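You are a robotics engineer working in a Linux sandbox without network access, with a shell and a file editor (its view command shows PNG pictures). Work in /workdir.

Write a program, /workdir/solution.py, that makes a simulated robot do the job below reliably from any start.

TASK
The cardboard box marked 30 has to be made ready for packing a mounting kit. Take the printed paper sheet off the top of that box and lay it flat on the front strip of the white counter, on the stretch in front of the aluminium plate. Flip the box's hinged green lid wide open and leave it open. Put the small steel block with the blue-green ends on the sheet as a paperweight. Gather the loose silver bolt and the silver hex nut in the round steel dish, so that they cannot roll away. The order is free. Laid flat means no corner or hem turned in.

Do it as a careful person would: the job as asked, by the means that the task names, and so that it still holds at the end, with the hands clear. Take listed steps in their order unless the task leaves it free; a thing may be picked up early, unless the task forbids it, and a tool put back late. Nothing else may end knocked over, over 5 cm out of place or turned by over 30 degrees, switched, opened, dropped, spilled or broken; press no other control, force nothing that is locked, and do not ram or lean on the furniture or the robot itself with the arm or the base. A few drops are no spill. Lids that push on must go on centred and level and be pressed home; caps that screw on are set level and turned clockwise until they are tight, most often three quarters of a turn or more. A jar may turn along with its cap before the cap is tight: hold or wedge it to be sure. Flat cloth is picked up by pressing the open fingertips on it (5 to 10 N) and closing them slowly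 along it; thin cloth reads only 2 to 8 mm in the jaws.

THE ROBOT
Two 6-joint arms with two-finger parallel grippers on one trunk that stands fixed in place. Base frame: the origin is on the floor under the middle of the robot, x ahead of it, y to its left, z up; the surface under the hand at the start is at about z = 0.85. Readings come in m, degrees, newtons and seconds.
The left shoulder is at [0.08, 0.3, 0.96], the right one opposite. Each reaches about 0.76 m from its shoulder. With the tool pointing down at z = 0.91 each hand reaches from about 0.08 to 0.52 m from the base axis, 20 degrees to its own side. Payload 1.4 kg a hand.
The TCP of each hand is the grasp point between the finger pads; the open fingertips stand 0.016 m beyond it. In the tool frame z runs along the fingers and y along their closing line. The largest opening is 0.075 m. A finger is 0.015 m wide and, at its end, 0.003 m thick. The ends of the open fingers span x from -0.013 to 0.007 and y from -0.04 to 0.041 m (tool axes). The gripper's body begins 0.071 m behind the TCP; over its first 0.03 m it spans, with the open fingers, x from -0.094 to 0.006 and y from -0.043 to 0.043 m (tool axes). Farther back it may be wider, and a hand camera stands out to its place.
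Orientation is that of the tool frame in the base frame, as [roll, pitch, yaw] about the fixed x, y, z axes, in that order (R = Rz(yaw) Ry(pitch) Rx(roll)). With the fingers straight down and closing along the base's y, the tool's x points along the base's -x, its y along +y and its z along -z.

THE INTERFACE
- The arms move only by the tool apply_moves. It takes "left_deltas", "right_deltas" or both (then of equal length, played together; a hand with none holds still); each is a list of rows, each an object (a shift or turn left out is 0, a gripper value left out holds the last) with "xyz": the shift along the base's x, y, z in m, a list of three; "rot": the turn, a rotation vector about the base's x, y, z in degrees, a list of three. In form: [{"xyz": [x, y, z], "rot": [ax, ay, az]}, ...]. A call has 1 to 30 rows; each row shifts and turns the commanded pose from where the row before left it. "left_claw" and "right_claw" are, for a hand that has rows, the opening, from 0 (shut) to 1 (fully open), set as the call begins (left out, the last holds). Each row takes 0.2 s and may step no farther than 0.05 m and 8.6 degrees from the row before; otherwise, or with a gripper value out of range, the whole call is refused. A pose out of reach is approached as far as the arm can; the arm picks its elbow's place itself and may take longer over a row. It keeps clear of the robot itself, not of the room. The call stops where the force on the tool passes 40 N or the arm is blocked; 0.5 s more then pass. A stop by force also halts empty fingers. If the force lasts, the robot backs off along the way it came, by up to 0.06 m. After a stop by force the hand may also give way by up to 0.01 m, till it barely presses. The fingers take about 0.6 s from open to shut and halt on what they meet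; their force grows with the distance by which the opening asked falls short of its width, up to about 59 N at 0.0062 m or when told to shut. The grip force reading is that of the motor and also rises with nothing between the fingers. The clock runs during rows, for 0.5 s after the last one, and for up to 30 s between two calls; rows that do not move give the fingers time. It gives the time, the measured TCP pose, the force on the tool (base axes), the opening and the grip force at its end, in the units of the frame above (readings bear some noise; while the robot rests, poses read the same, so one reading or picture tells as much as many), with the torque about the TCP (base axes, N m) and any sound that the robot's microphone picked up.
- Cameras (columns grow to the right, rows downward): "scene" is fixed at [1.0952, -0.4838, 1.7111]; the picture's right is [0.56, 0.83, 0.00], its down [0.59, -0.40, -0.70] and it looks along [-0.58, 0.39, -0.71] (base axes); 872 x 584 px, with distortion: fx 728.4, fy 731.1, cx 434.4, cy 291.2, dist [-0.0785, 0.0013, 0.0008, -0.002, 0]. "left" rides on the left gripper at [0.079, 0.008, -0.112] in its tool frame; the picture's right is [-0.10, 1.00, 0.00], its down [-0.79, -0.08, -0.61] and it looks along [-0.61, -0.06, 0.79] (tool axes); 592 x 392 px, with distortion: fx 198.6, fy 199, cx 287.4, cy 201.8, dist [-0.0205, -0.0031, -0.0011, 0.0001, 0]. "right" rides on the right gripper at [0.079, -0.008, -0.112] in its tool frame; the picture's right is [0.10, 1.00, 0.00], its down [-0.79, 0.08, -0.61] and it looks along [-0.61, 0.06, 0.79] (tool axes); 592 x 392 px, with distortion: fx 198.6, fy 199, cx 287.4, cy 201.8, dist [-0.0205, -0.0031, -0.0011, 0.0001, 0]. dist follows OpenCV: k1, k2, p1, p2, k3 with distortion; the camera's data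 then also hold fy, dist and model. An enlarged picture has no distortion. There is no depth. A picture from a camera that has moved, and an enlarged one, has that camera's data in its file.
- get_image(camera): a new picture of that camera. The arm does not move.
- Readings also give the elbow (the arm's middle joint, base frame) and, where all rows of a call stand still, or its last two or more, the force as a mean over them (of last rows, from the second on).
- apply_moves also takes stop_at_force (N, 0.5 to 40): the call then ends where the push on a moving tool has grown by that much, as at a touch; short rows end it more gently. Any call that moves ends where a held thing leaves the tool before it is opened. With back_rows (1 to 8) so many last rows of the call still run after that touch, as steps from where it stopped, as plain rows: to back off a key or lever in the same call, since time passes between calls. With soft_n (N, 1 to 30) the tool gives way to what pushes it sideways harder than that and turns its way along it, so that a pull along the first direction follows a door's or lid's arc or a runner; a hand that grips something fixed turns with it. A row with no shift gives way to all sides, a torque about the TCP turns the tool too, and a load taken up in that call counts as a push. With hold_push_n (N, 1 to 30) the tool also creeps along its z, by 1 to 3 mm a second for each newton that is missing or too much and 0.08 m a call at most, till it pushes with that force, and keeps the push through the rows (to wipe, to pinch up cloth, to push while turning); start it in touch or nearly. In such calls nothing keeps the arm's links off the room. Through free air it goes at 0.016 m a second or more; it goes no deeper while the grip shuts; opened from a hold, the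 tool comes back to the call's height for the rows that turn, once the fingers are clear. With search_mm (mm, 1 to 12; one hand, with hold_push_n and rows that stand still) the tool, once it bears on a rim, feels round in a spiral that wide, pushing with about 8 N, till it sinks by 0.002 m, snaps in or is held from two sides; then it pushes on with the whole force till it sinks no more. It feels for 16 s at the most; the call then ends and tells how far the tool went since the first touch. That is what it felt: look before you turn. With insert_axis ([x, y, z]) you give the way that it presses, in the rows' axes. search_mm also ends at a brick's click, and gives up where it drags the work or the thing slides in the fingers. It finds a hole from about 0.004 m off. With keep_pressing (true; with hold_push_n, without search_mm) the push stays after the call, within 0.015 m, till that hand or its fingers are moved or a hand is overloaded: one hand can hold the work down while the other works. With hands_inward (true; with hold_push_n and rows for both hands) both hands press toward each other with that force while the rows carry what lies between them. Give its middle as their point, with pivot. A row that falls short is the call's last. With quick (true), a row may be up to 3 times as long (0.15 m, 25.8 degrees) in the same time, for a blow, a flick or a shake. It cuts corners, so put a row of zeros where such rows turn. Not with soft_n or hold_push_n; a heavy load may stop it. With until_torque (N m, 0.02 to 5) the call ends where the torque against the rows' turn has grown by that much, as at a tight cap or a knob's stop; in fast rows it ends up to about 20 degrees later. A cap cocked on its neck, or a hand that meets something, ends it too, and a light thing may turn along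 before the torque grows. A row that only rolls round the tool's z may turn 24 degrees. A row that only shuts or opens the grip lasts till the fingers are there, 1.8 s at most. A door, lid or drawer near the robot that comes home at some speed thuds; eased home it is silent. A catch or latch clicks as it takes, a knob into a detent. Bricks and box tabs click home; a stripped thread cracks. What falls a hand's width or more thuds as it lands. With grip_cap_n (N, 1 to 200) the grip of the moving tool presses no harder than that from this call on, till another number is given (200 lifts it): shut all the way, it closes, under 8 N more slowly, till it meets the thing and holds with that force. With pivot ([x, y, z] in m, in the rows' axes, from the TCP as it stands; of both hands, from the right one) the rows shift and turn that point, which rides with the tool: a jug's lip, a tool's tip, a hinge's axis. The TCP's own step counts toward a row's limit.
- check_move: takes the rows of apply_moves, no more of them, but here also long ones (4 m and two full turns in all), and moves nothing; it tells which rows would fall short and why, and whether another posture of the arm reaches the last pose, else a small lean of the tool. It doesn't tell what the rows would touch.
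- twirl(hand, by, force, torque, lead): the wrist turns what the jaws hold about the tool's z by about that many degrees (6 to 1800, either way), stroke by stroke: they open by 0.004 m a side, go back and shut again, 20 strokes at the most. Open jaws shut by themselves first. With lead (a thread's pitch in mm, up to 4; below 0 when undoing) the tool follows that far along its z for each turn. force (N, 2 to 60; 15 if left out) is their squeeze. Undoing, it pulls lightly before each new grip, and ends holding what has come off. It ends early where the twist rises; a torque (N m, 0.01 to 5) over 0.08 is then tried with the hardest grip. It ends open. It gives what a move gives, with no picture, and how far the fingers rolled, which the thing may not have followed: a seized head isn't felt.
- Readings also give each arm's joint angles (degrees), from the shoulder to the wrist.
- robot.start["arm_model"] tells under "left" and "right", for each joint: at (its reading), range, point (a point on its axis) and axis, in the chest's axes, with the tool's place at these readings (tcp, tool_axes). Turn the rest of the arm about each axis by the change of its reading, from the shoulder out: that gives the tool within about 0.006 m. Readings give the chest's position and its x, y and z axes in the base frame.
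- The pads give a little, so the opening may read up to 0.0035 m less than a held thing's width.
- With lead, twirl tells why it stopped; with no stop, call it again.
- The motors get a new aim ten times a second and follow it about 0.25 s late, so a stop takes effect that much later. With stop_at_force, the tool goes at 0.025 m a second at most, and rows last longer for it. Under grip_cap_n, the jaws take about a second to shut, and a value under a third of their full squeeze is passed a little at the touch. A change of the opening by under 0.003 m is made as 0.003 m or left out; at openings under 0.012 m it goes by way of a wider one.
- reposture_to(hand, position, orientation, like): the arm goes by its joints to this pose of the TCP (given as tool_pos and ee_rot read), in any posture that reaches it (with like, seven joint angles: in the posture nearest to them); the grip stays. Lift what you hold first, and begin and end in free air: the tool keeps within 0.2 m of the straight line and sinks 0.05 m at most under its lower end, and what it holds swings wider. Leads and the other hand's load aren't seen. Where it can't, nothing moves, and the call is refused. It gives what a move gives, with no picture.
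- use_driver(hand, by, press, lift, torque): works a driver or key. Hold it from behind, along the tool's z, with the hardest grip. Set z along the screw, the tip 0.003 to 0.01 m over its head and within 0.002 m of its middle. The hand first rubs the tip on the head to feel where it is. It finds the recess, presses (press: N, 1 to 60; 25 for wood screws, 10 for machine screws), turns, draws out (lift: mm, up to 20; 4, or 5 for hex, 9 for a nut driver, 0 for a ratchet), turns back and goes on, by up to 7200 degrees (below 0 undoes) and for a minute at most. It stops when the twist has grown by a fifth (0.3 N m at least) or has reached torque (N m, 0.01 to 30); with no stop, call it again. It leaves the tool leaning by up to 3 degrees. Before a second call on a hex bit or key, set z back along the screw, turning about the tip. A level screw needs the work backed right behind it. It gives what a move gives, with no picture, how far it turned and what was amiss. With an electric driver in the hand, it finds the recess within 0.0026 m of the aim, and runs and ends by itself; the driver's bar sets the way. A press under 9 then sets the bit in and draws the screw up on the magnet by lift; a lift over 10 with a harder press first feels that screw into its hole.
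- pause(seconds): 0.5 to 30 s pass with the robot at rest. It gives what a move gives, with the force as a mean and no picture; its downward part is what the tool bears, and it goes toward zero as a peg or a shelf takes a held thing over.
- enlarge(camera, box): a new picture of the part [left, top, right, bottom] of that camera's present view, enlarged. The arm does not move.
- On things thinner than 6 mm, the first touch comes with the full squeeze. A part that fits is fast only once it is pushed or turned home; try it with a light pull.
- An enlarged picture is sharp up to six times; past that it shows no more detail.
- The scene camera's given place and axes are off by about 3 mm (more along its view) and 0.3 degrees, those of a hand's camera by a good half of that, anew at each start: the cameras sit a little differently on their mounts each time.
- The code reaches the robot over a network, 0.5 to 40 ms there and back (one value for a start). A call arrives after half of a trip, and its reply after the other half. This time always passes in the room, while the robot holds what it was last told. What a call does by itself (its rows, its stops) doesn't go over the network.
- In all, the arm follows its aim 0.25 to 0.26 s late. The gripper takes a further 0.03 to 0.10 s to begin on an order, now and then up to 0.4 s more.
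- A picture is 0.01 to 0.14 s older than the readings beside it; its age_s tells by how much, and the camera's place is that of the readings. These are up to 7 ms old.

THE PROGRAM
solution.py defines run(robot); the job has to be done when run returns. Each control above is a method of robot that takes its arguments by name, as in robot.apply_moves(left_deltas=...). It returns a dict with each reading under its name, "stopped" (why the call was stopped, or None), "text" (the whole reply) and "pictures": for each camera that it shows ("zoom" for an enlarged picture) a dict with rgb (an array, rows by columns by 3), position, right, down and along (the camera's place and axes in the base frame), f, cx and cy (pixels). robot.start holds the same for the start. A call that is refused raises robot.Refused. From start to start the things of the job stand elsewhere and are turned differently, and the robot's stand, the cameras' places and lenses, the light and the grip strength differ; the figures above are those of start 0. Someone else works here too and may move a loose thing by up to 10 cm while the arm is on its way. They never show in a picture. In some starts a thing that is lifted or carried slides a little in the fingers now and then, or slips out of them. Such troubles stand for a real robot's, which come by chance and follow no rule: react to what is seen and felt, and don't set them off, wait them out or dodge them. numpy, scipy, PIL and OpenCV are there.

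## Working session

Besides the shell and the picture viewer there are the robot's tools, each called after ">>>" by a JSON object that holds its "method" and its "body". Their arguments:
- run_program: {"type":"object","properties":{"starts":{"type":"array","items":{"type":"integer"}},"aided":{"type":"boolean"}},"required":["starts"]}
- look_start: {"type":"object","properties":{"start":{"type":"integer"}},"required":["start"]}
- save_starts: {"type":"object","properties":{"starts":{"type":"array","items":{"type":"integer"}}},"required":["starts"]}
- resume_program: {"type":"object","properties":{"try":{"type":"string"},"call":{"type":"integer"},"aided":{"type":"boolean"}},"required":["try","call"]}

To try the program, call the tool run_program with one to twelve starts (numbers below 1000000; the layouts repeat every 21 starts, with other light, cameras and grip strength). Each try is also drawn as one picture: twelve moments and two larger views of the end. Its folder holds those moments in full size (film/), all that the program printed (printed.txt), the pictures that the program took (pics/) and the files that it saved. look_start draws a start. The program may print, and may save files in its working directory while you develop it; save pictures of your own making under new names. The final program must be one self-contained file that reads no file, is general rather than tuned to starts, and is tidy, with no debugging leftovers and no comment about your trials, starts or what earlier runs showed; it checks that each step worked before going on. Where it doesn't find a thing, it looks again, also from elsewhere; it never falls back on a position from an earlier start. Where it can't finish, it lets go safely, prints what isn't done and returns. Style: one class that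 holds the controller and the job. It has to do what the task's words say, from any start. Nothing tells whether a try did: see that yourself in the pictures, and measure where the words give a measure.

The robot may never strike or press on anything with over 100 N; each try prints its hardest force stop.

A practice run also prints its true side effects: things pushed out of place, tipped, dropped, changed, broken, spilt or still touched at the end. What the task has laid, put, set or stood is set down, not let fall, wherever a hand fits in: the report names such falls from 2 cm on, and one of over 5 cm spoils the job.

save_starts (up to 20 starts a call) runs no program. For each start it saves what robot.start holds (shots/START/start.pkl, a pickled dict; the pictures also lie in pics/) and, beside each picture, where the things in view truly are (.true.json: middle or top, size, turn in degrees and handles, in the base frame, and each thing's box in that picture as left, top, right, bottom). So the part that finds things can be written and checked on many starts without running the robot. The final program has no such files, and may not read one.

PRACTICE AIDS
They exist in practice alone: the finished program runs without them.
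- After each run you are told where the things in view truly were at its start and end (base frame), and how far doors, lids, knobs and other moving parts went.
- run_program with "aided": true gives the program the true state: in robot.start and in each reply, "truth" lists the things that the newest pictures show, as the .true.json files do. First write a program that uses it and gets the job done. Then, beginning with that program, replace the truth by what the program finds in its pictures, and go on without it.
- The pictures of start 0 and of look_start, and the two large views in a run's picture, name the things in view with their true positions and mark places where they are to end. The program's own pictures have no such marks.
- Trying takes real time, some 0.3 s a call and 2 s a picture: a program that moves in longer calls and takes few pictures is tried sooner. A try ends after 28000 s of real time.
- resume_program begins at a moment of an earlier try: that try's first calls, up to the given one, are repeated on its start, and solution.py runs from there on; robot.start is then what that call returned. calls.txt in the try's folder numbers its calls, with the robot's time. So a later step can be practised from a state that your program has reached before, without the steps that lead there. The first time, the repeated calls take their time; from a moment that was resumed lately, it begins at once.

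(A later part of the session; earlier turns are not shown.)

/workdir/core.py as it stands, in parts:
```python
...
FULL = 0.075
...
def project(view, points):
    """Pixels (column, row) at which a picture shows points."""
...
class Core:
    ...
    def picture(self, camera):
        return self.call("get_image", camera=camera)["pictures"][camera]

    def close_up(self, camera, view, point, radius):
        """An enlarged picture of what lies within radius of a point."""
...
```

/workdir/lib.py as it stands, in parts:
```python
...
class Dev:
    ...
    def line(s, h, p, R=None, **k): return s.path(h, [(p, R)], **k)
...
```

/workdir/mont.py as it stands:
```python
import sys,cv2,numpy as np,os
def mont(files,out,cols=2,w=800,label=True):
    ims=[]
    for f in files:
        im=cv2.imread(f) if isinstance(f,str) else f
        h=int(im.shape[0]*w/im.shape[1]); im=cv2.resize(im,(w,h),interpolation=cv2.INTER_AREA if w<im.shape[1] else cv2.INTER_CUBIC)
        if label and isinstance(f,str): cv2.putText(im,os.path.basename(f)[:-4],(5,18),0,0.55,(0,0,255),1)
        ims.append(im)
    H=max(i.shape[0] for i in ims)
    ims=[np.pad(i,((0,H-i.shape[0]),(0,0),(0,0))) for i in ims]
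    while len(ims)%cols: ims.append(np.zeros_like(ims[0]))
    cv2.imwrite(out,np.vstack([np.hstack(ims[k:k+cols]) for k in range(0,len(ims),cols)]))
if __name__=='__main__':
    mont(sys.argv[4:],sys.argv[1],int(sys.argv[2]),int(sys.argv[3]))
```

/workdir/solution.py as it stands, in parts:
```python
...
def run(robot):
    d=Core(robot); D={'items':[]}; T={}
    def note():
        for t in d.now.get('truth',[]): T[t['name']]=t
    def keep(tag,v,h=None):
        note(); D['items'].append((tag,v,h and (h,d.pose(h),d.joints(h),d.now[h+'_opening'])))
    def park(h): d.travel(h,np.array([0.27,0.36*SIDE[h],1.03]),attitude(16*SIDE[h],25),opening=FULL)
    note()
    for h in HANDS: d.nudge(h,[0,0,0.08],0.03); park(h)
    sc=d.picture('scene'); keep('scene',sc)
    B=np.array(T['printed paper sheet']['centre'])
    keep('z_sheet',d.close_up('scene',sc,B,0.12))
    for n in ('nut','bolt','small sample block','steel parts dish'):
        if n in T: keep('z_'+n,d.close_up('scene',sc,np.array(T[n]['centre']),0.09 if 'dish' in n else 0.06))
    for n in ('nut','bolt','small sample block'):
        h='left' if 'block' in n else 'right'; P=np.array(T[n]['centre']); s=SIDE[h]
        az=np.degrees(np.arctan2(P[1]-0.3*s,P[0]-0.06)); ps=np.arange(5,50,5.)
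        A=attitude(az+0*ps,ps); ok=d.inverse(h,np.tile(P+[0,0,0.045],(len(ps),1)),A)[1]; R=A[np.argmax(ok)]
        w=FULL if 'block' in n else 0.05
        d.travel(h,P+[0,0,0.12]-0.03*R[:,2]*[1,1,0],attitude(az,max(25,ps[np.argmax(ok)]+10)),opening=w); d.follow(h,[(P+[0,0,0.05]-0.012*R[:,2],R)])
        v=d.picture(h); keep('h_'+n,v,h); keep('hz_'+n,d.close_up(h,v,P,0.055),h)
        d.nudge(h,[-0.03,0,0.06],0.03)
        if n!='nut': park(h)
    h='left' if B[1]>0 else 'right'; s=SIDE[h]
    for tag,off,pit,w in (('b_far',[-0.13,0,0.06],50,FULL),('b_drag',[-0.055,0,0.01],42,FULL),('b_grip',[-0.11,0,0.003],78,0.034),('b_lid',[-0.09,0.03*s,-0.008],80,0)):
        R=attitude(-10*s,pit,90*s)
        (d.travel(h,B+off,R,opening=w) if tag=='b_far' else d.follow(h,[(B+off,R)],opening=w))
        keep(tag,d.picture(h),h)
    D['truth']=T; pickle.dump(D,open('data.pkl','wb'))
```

View /workdir/tmp/d8.png

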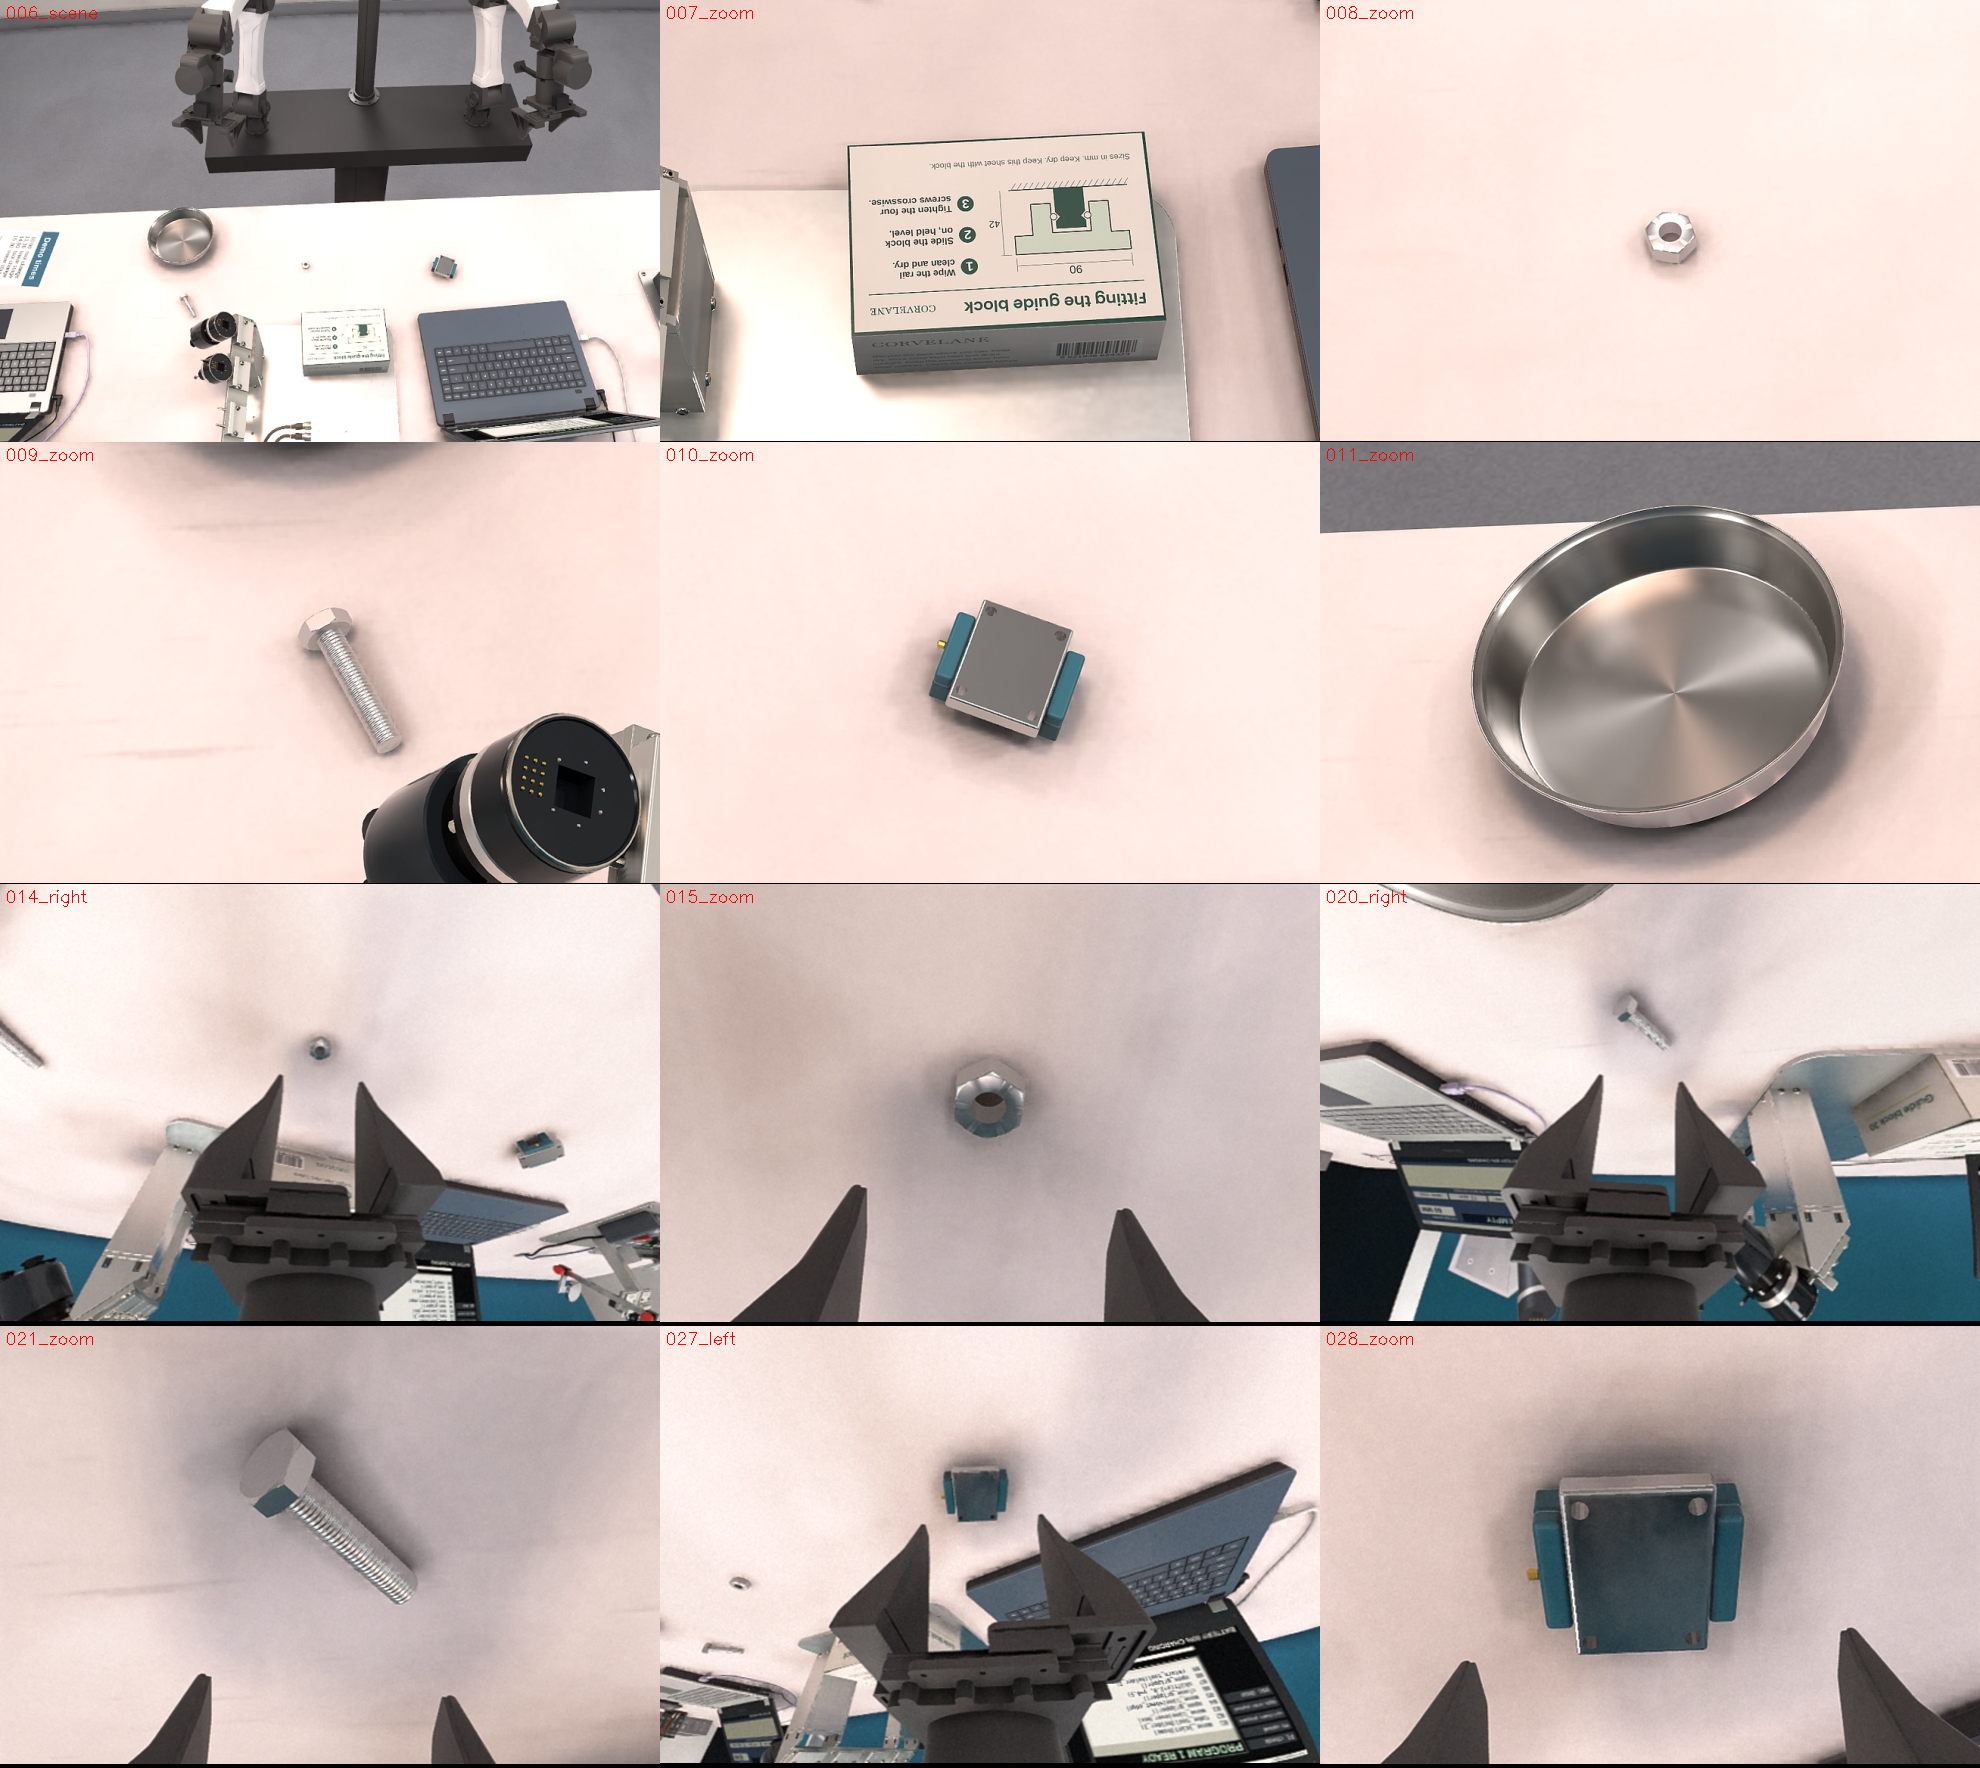

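View /workdir/tmp/d18.png

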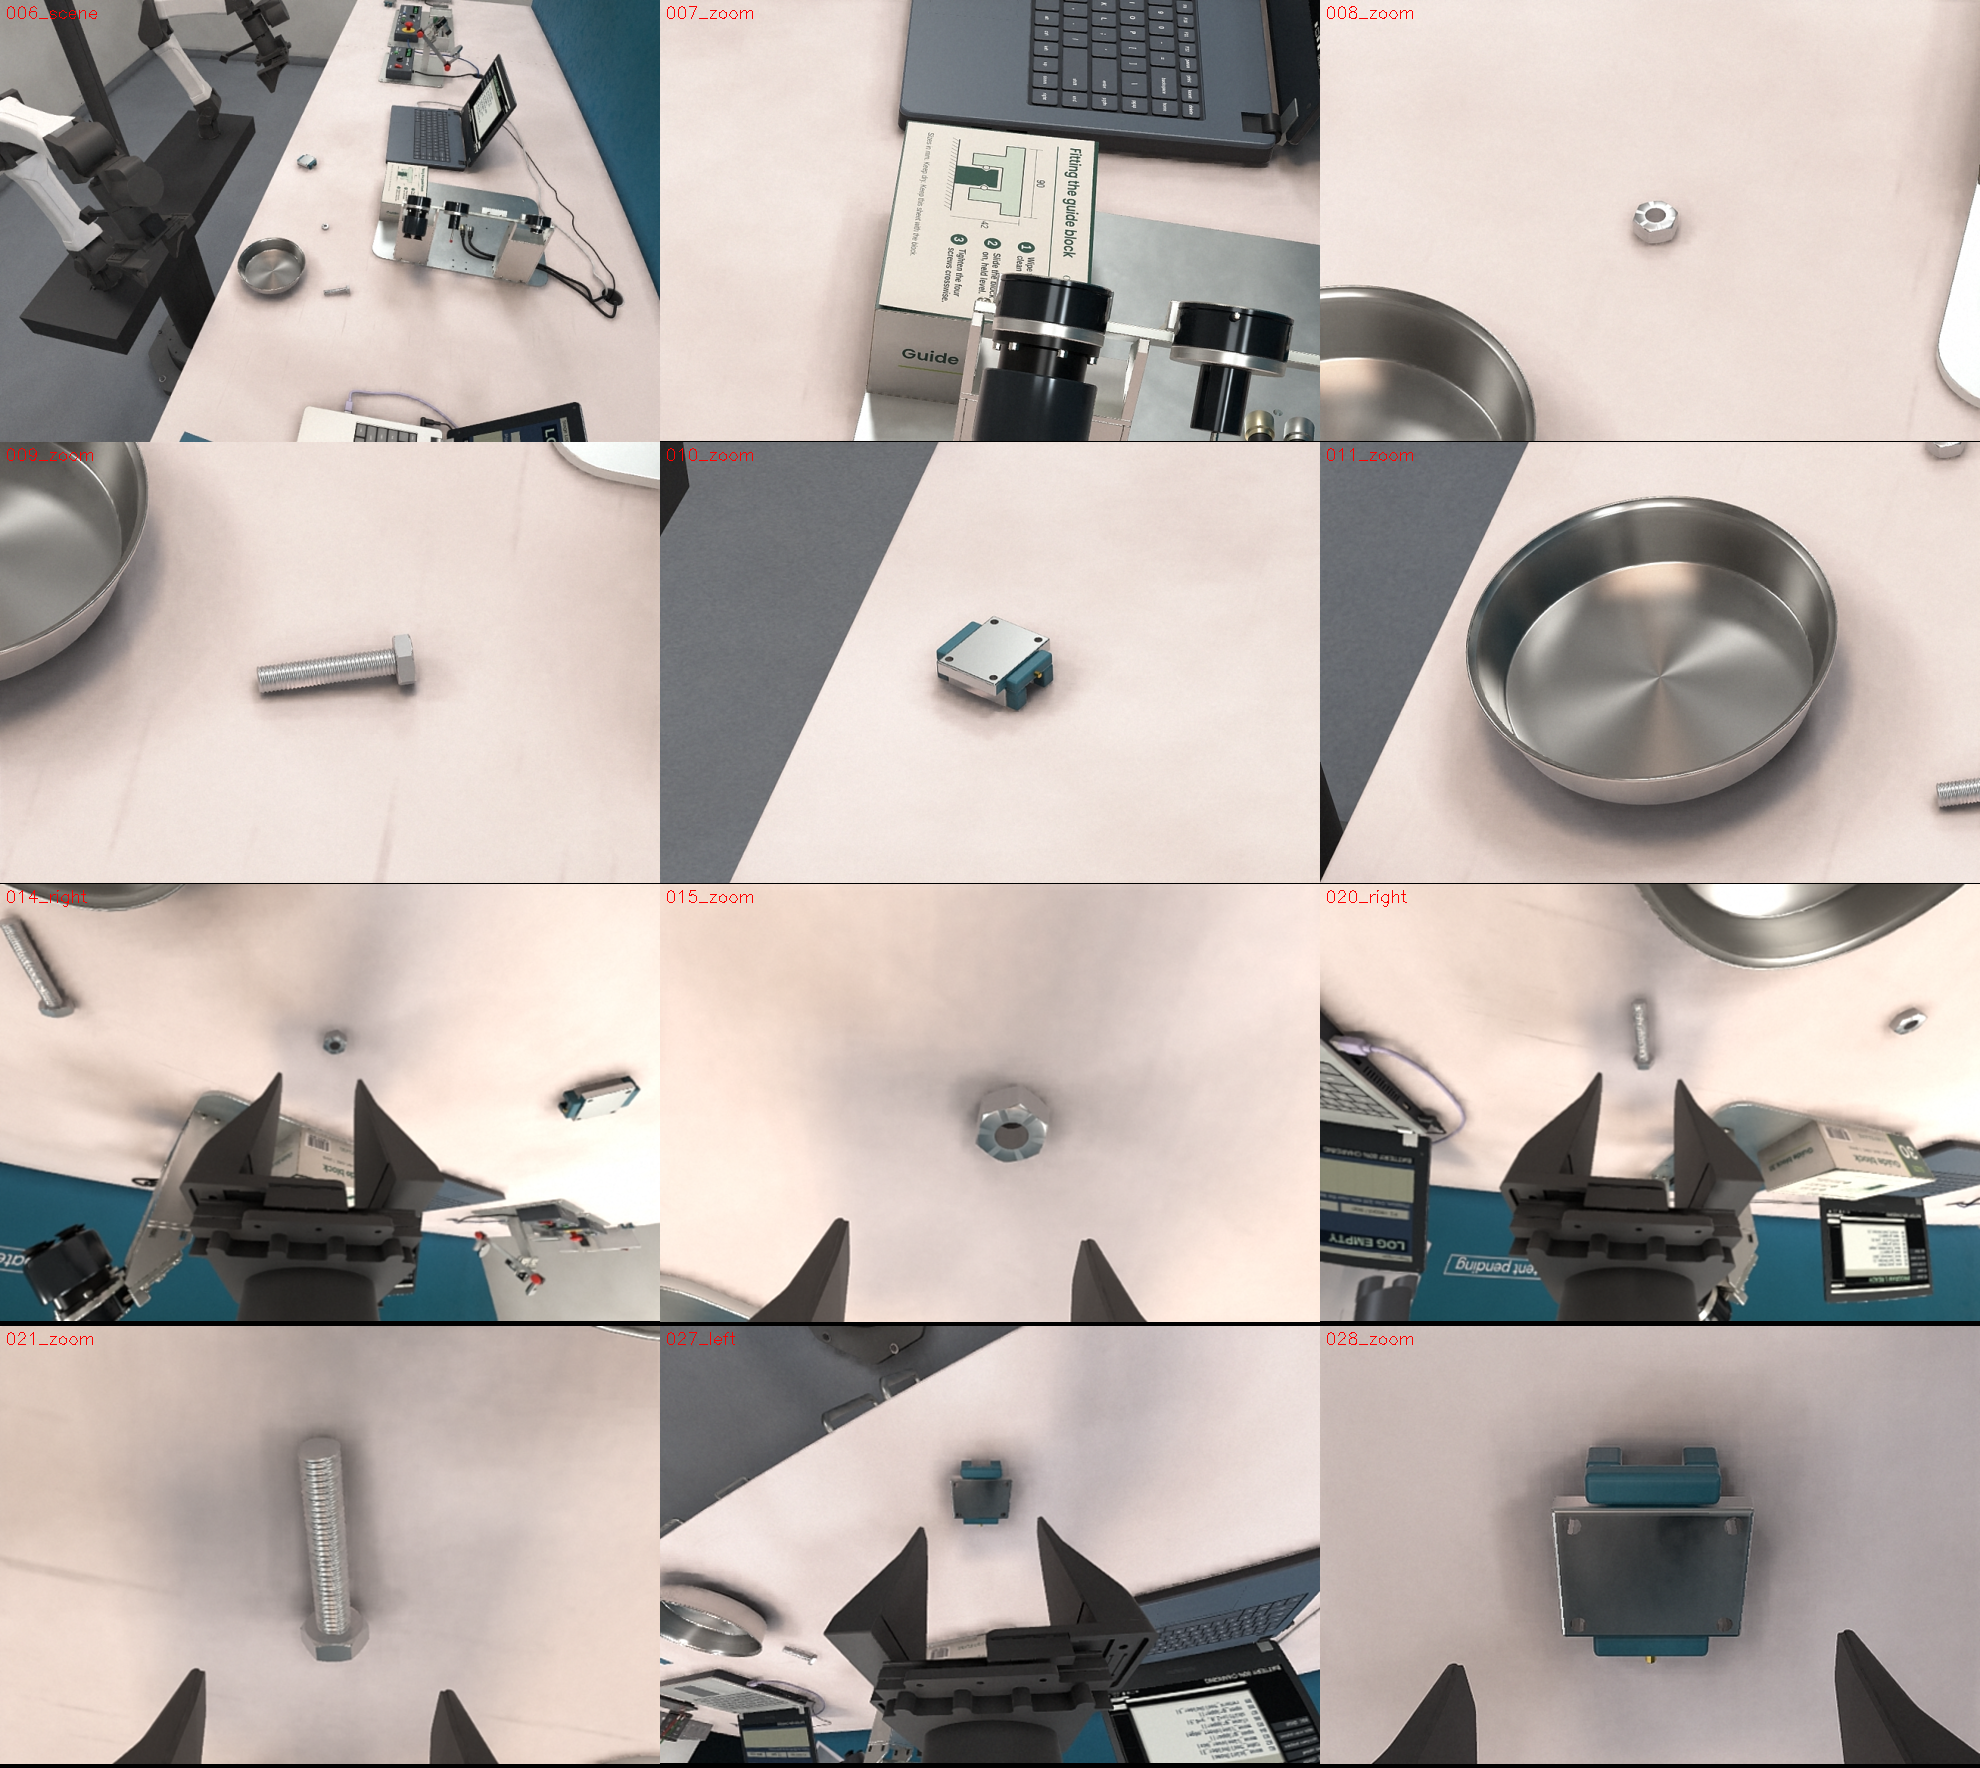

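View /workdir/tmp/b.png

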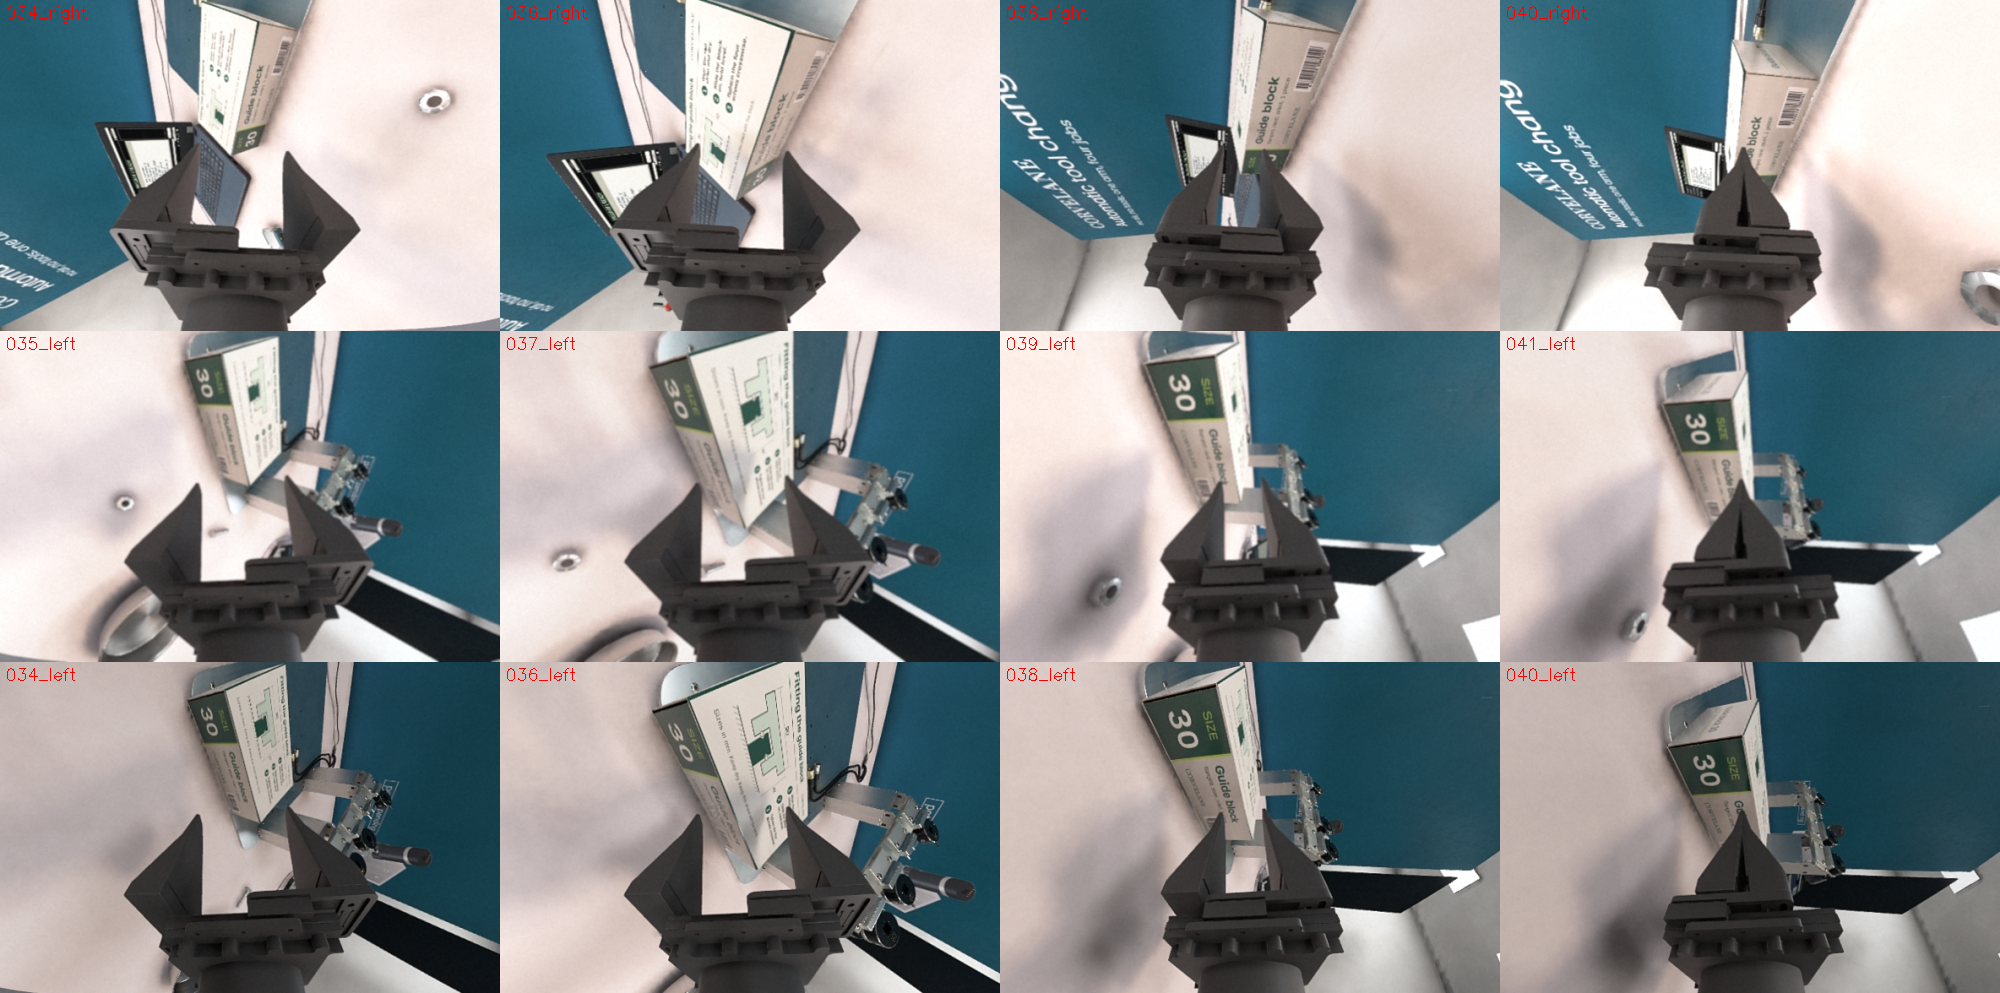

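```bash
cd /workdir; cat > t_ortho.py <<'EOF'
import pickle,cv2,numpy as np
from core import *
def sample(view,pts,img=None):
    uv=project(view,pts).astype(np.float32)
    return cv2.remap(view['rgb'] if img is None else img,uv[...,0],uv[...,1],cv2.INTER_LINEAR)
ims=[]
for s in (8,10):
    D=pickle.load(open(f'runs/014_start{s}/data.pkl','rb')); T=D['truth']
    it={t:(v,h) for t,v,h in D['items']}
    print(T['printed paper sheet']); print([k for k in T if 'key' not in k]); print(T['white cardboard box lid'])
    c=np.array(T['printed paper sheet']['centre'])
    v=it['z_sheet'][0]; print(v['rgb'].shape,v['f'])
    r=0.0002
    u,w=np.meshgrid(np.arange(-0.1,0.1,r),np.arange(-0.07,0.07,r))
    P=np.stack([c[0]-w,c[1]-u,0*u+0.918],-1)
    im=sample(v,P)
    for k in range(0,1000,50): cv2.line(im,(k,0),(k,10),(255,0,0),1)
    for k in range(0,700,50): cv2.line(im,(0,k),(10,k),(255,0,0),1)
    ims.append(im)
cv2.imwrite('tmp/a.png',np.hstack(ims)[...,::-1])
EOF
python t_ortho.py
```

```text
{'name': 'printed paper sheet', 'centre': [0.694, -0.105, 0.918], 'corners': [[0.749, -0.187, 0.918], [0.747, -0.022, 0.919], [0.64, -0.023, 0.918], [0.642, -0.188, 0.92]], 'top_z': 0.92, 'own_corners': [[0.64, -0.023, 0.918], [0.642, -0.188, 0.92], [0.749, -0.187, 0.918], [0.747, -0.022, 0.919]], 'lies_open': 1.0}
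['printed paper sheet', 'counter front strip', 'white cardboard box lid', 'small sample block', 'bolt', 'parts dish', 'nut', 'steel parts dish', 'dark laptop network plug', 'large guide block', 'white cardboard box', 'suction tool', 'touch probe tool', 'brass round connector', 'grey laptop network plug', 'silver round connector']
{'name': 'white cardboard box lid', 'centre': [0.691, -0.105, 0.916], 'handles': [[0.642, -0.105, 0.917]], 'moves': 'turns', 'axis': [0.0, 1.0, 0.0], 'pivot': [0.751, -0.104, 0.918], 'now': -0.0, 'shut_open': [0.0, 165.0]}
(583, 872, 3) 2571.0
{'name': 'printed paper sheet', 'centre': [0.695, 0.145, 0.918], 'corners': [[0.749, 0.063, 0.918], [0.748, 0.228, 0.919], [0.641, 0.228, 0.918], [0.642, 0.063, 0.92]], 'top_z': 0.92, 'own_corners': [[0.641, 0.228, 0.918], [0.642, 0.063, 0.92], [0.749, 0.063, 0.918], [0.748, 0.228, 0.919]], 'lies_open': 1.0}
['printed paper sheet', 'counter front strip', 'white cardboard box lid', 'small sample block', 'bolt', 'parts dish', 'nut', 'steel parts dish', 'grey laptop network plug', 'demo flyer', 'white cardboard box', 'suction tool', 'touch probe tool', 'brass round connector', 'silver round connector', 'short adapter tool']
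{'name': 'white cardboard box lid', 'centre': [0.691, 0.145, 0.916], 'handles': [[0.642, 0.145, 0.917]], 'moves': 'turns', 'axis': [0.0, 1.0, 0.0], 'pivot': [0.751, 0.146, 0.918], 'now': -0.0, 'shut_open': [0.0, 165.0]}
(583, 872, 3) 2480.8
```

View /workdir/tmp/a.png

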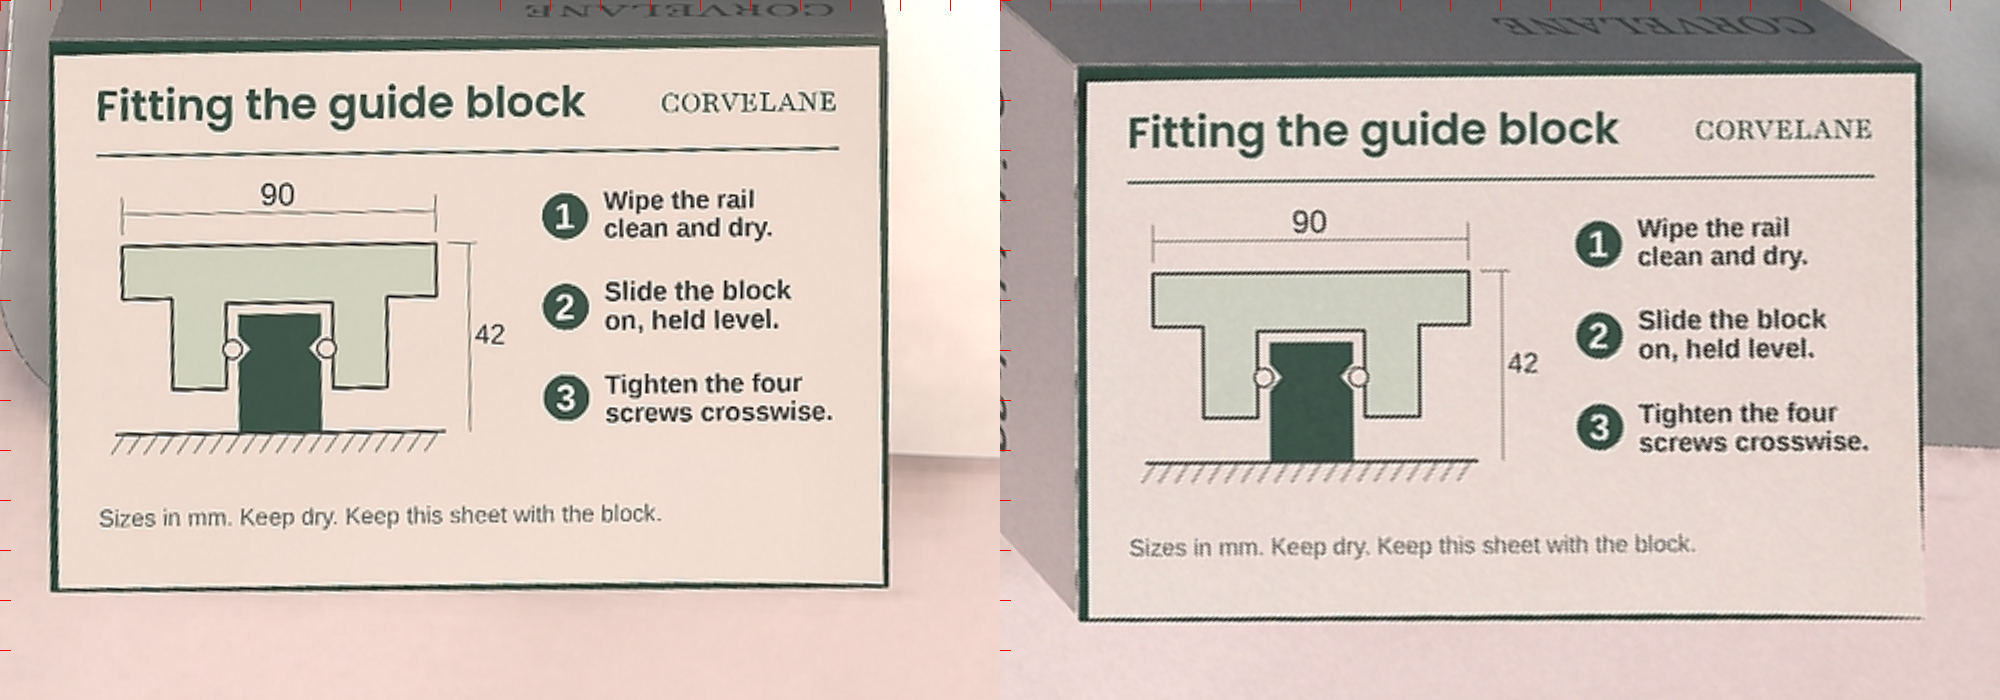

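```bash
cd /workdir; for r in 009 010 011 012 013; do echo $r $(ls runs/${r}_start0/pics/*.png | xargs -n1 basename | tr '\n' ' '); done; cat runs/010_start0/pics/$(ls runs/010_start0/pics | grep zoom.json | head -1); python mont.py tmp/a.png 4 490 $(ls runs/010_start0/pics/*.png | tail -8) $(ls runs/013_start0/pics/*.png | tail -8)
```

```text
009 000_left.png 000_right.png 000_scene.png 011_scene.png 012_zoom.png 014_zoom.png 023_zoom.png 026_zoom.png 040_zoom.png 041_left.png 043_zoom.png 044_left.png 046_zoom.png 049_zoom.png 050_left.png 052_zoom.png 054_zoom.png 055_left.png 058_zoom.png 060_zoom.png 062_zoom.png 065_zoom.png
010 066_zoom.png 072_left.png 078_scene.png 079_zoom.png 081_zoom.png 083_zoom.png 085_zoom.png 088_zoom.png 090_zoom.png 092_zoom.png 094_zoom.png 097_zoom.png 098_left.png
011 099_left.png 101_scene.png 102_zoom.png 103_left.png 105_zoom.png 106_left.png 108_zoom.png 109_left.png 111_zoom.png 112_left.png 114_zoom.png 117_zoom.png 119_zoom.png 121_zoom.png 124_zoom.png 126_zoom.png
012 114_scene.png 115_zoom.png 117_zoom.png 119_zoom.png 120_left.png
013 122_left.png 130_scene.png 131_zoom.png 133_zoom.png 136_zoom.png 138_zoom.png 140_zoom.png 142_zoom.png 145_zoom.png 147_zoom.png 151_zoom.png 152_left.png 154_left.png 155_scene.png
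{"position": [1.0952, -0.4838, 1.7111], "right": [0.555, 0.8318, 0.0], "down": [0.5942, -0.3965, -0.6998], "along": [-0.5821, 0.3884, -0.7143], "f": 3884.1, "cx": 226.2, "cy": 365.1, "age_s": 0.04}
```

View /workdir/tmp/a.png

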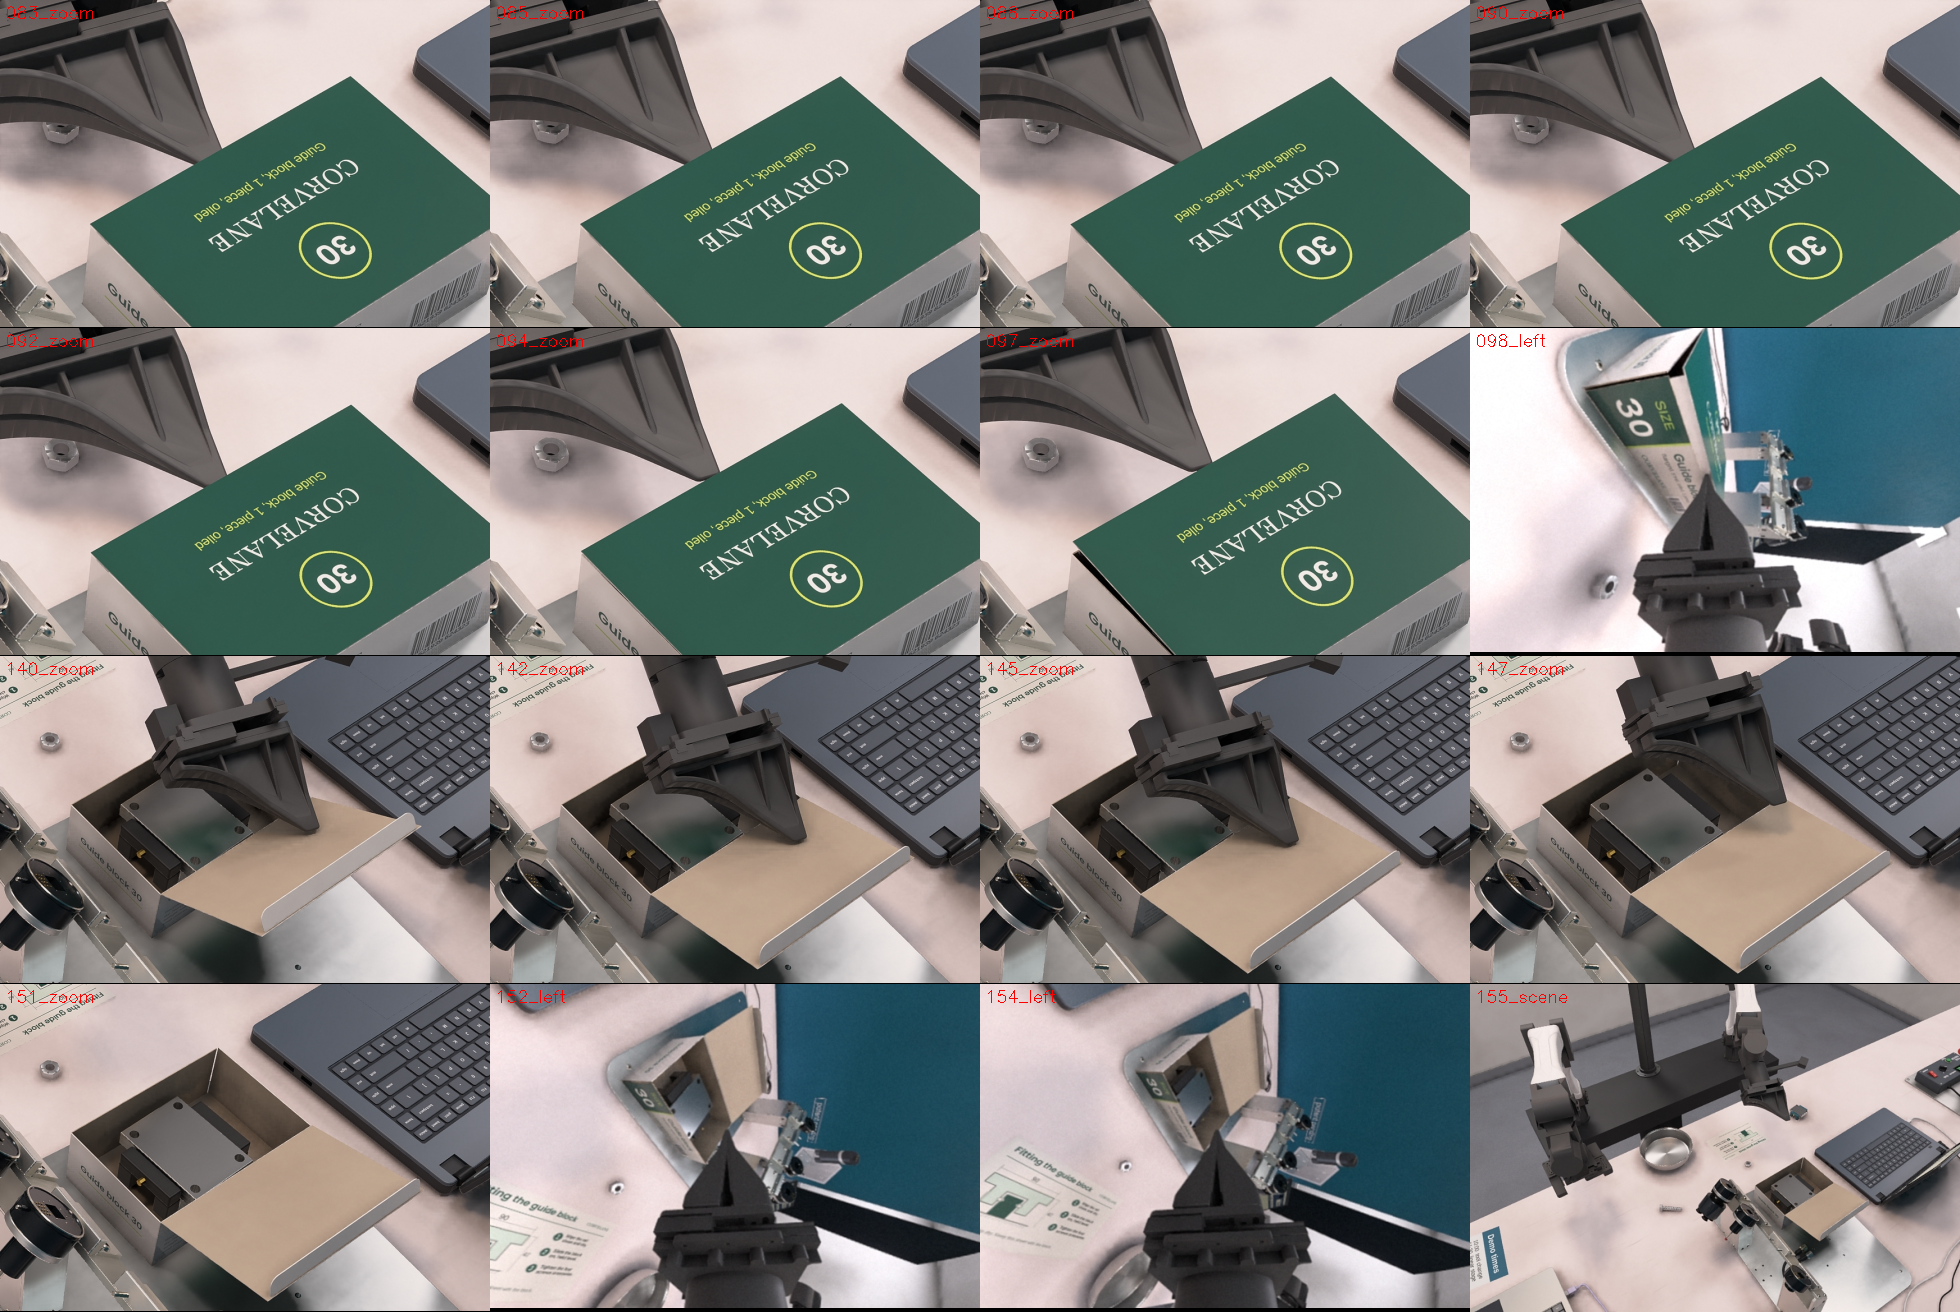

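```bash
cd /workdir; python - <<'EOF'
s=open('solution.py').read()
s=s.replace("""(('b_far',[-0.13,0,0.06],50,FULL),('b_drag',[-0.055,0,0.01],42,FULL),('b_grip',[-0.11,0,0.003],78,0.034),('b_lid',[-0.09,0.03*s,-0.008],80,0))""",
"""(('b_far',[-0.13,0,0.06],50,FULL),('b_drag',[-0.09,0,0.025],45,FULL),('b_grip',[-0.12,0,0.02],78,0.034),('b_lid',[-0.10,-0.03*s,0.0],80,0))""")
s=s.replace("""        keep(tag,d.picture(h),h)
""","""        v=d.picture(h); keep(tag,v,h)
        if tag in ('b_drag','b_lid'): keep(tag+'_z',d.close_up(h,v,B+[-0.055,0.01*s,-0.02],0.09),h)
""")
open('solution.py','w').write(s)
EOF
cp solution.py collect.py
```

```text
(no output)
```

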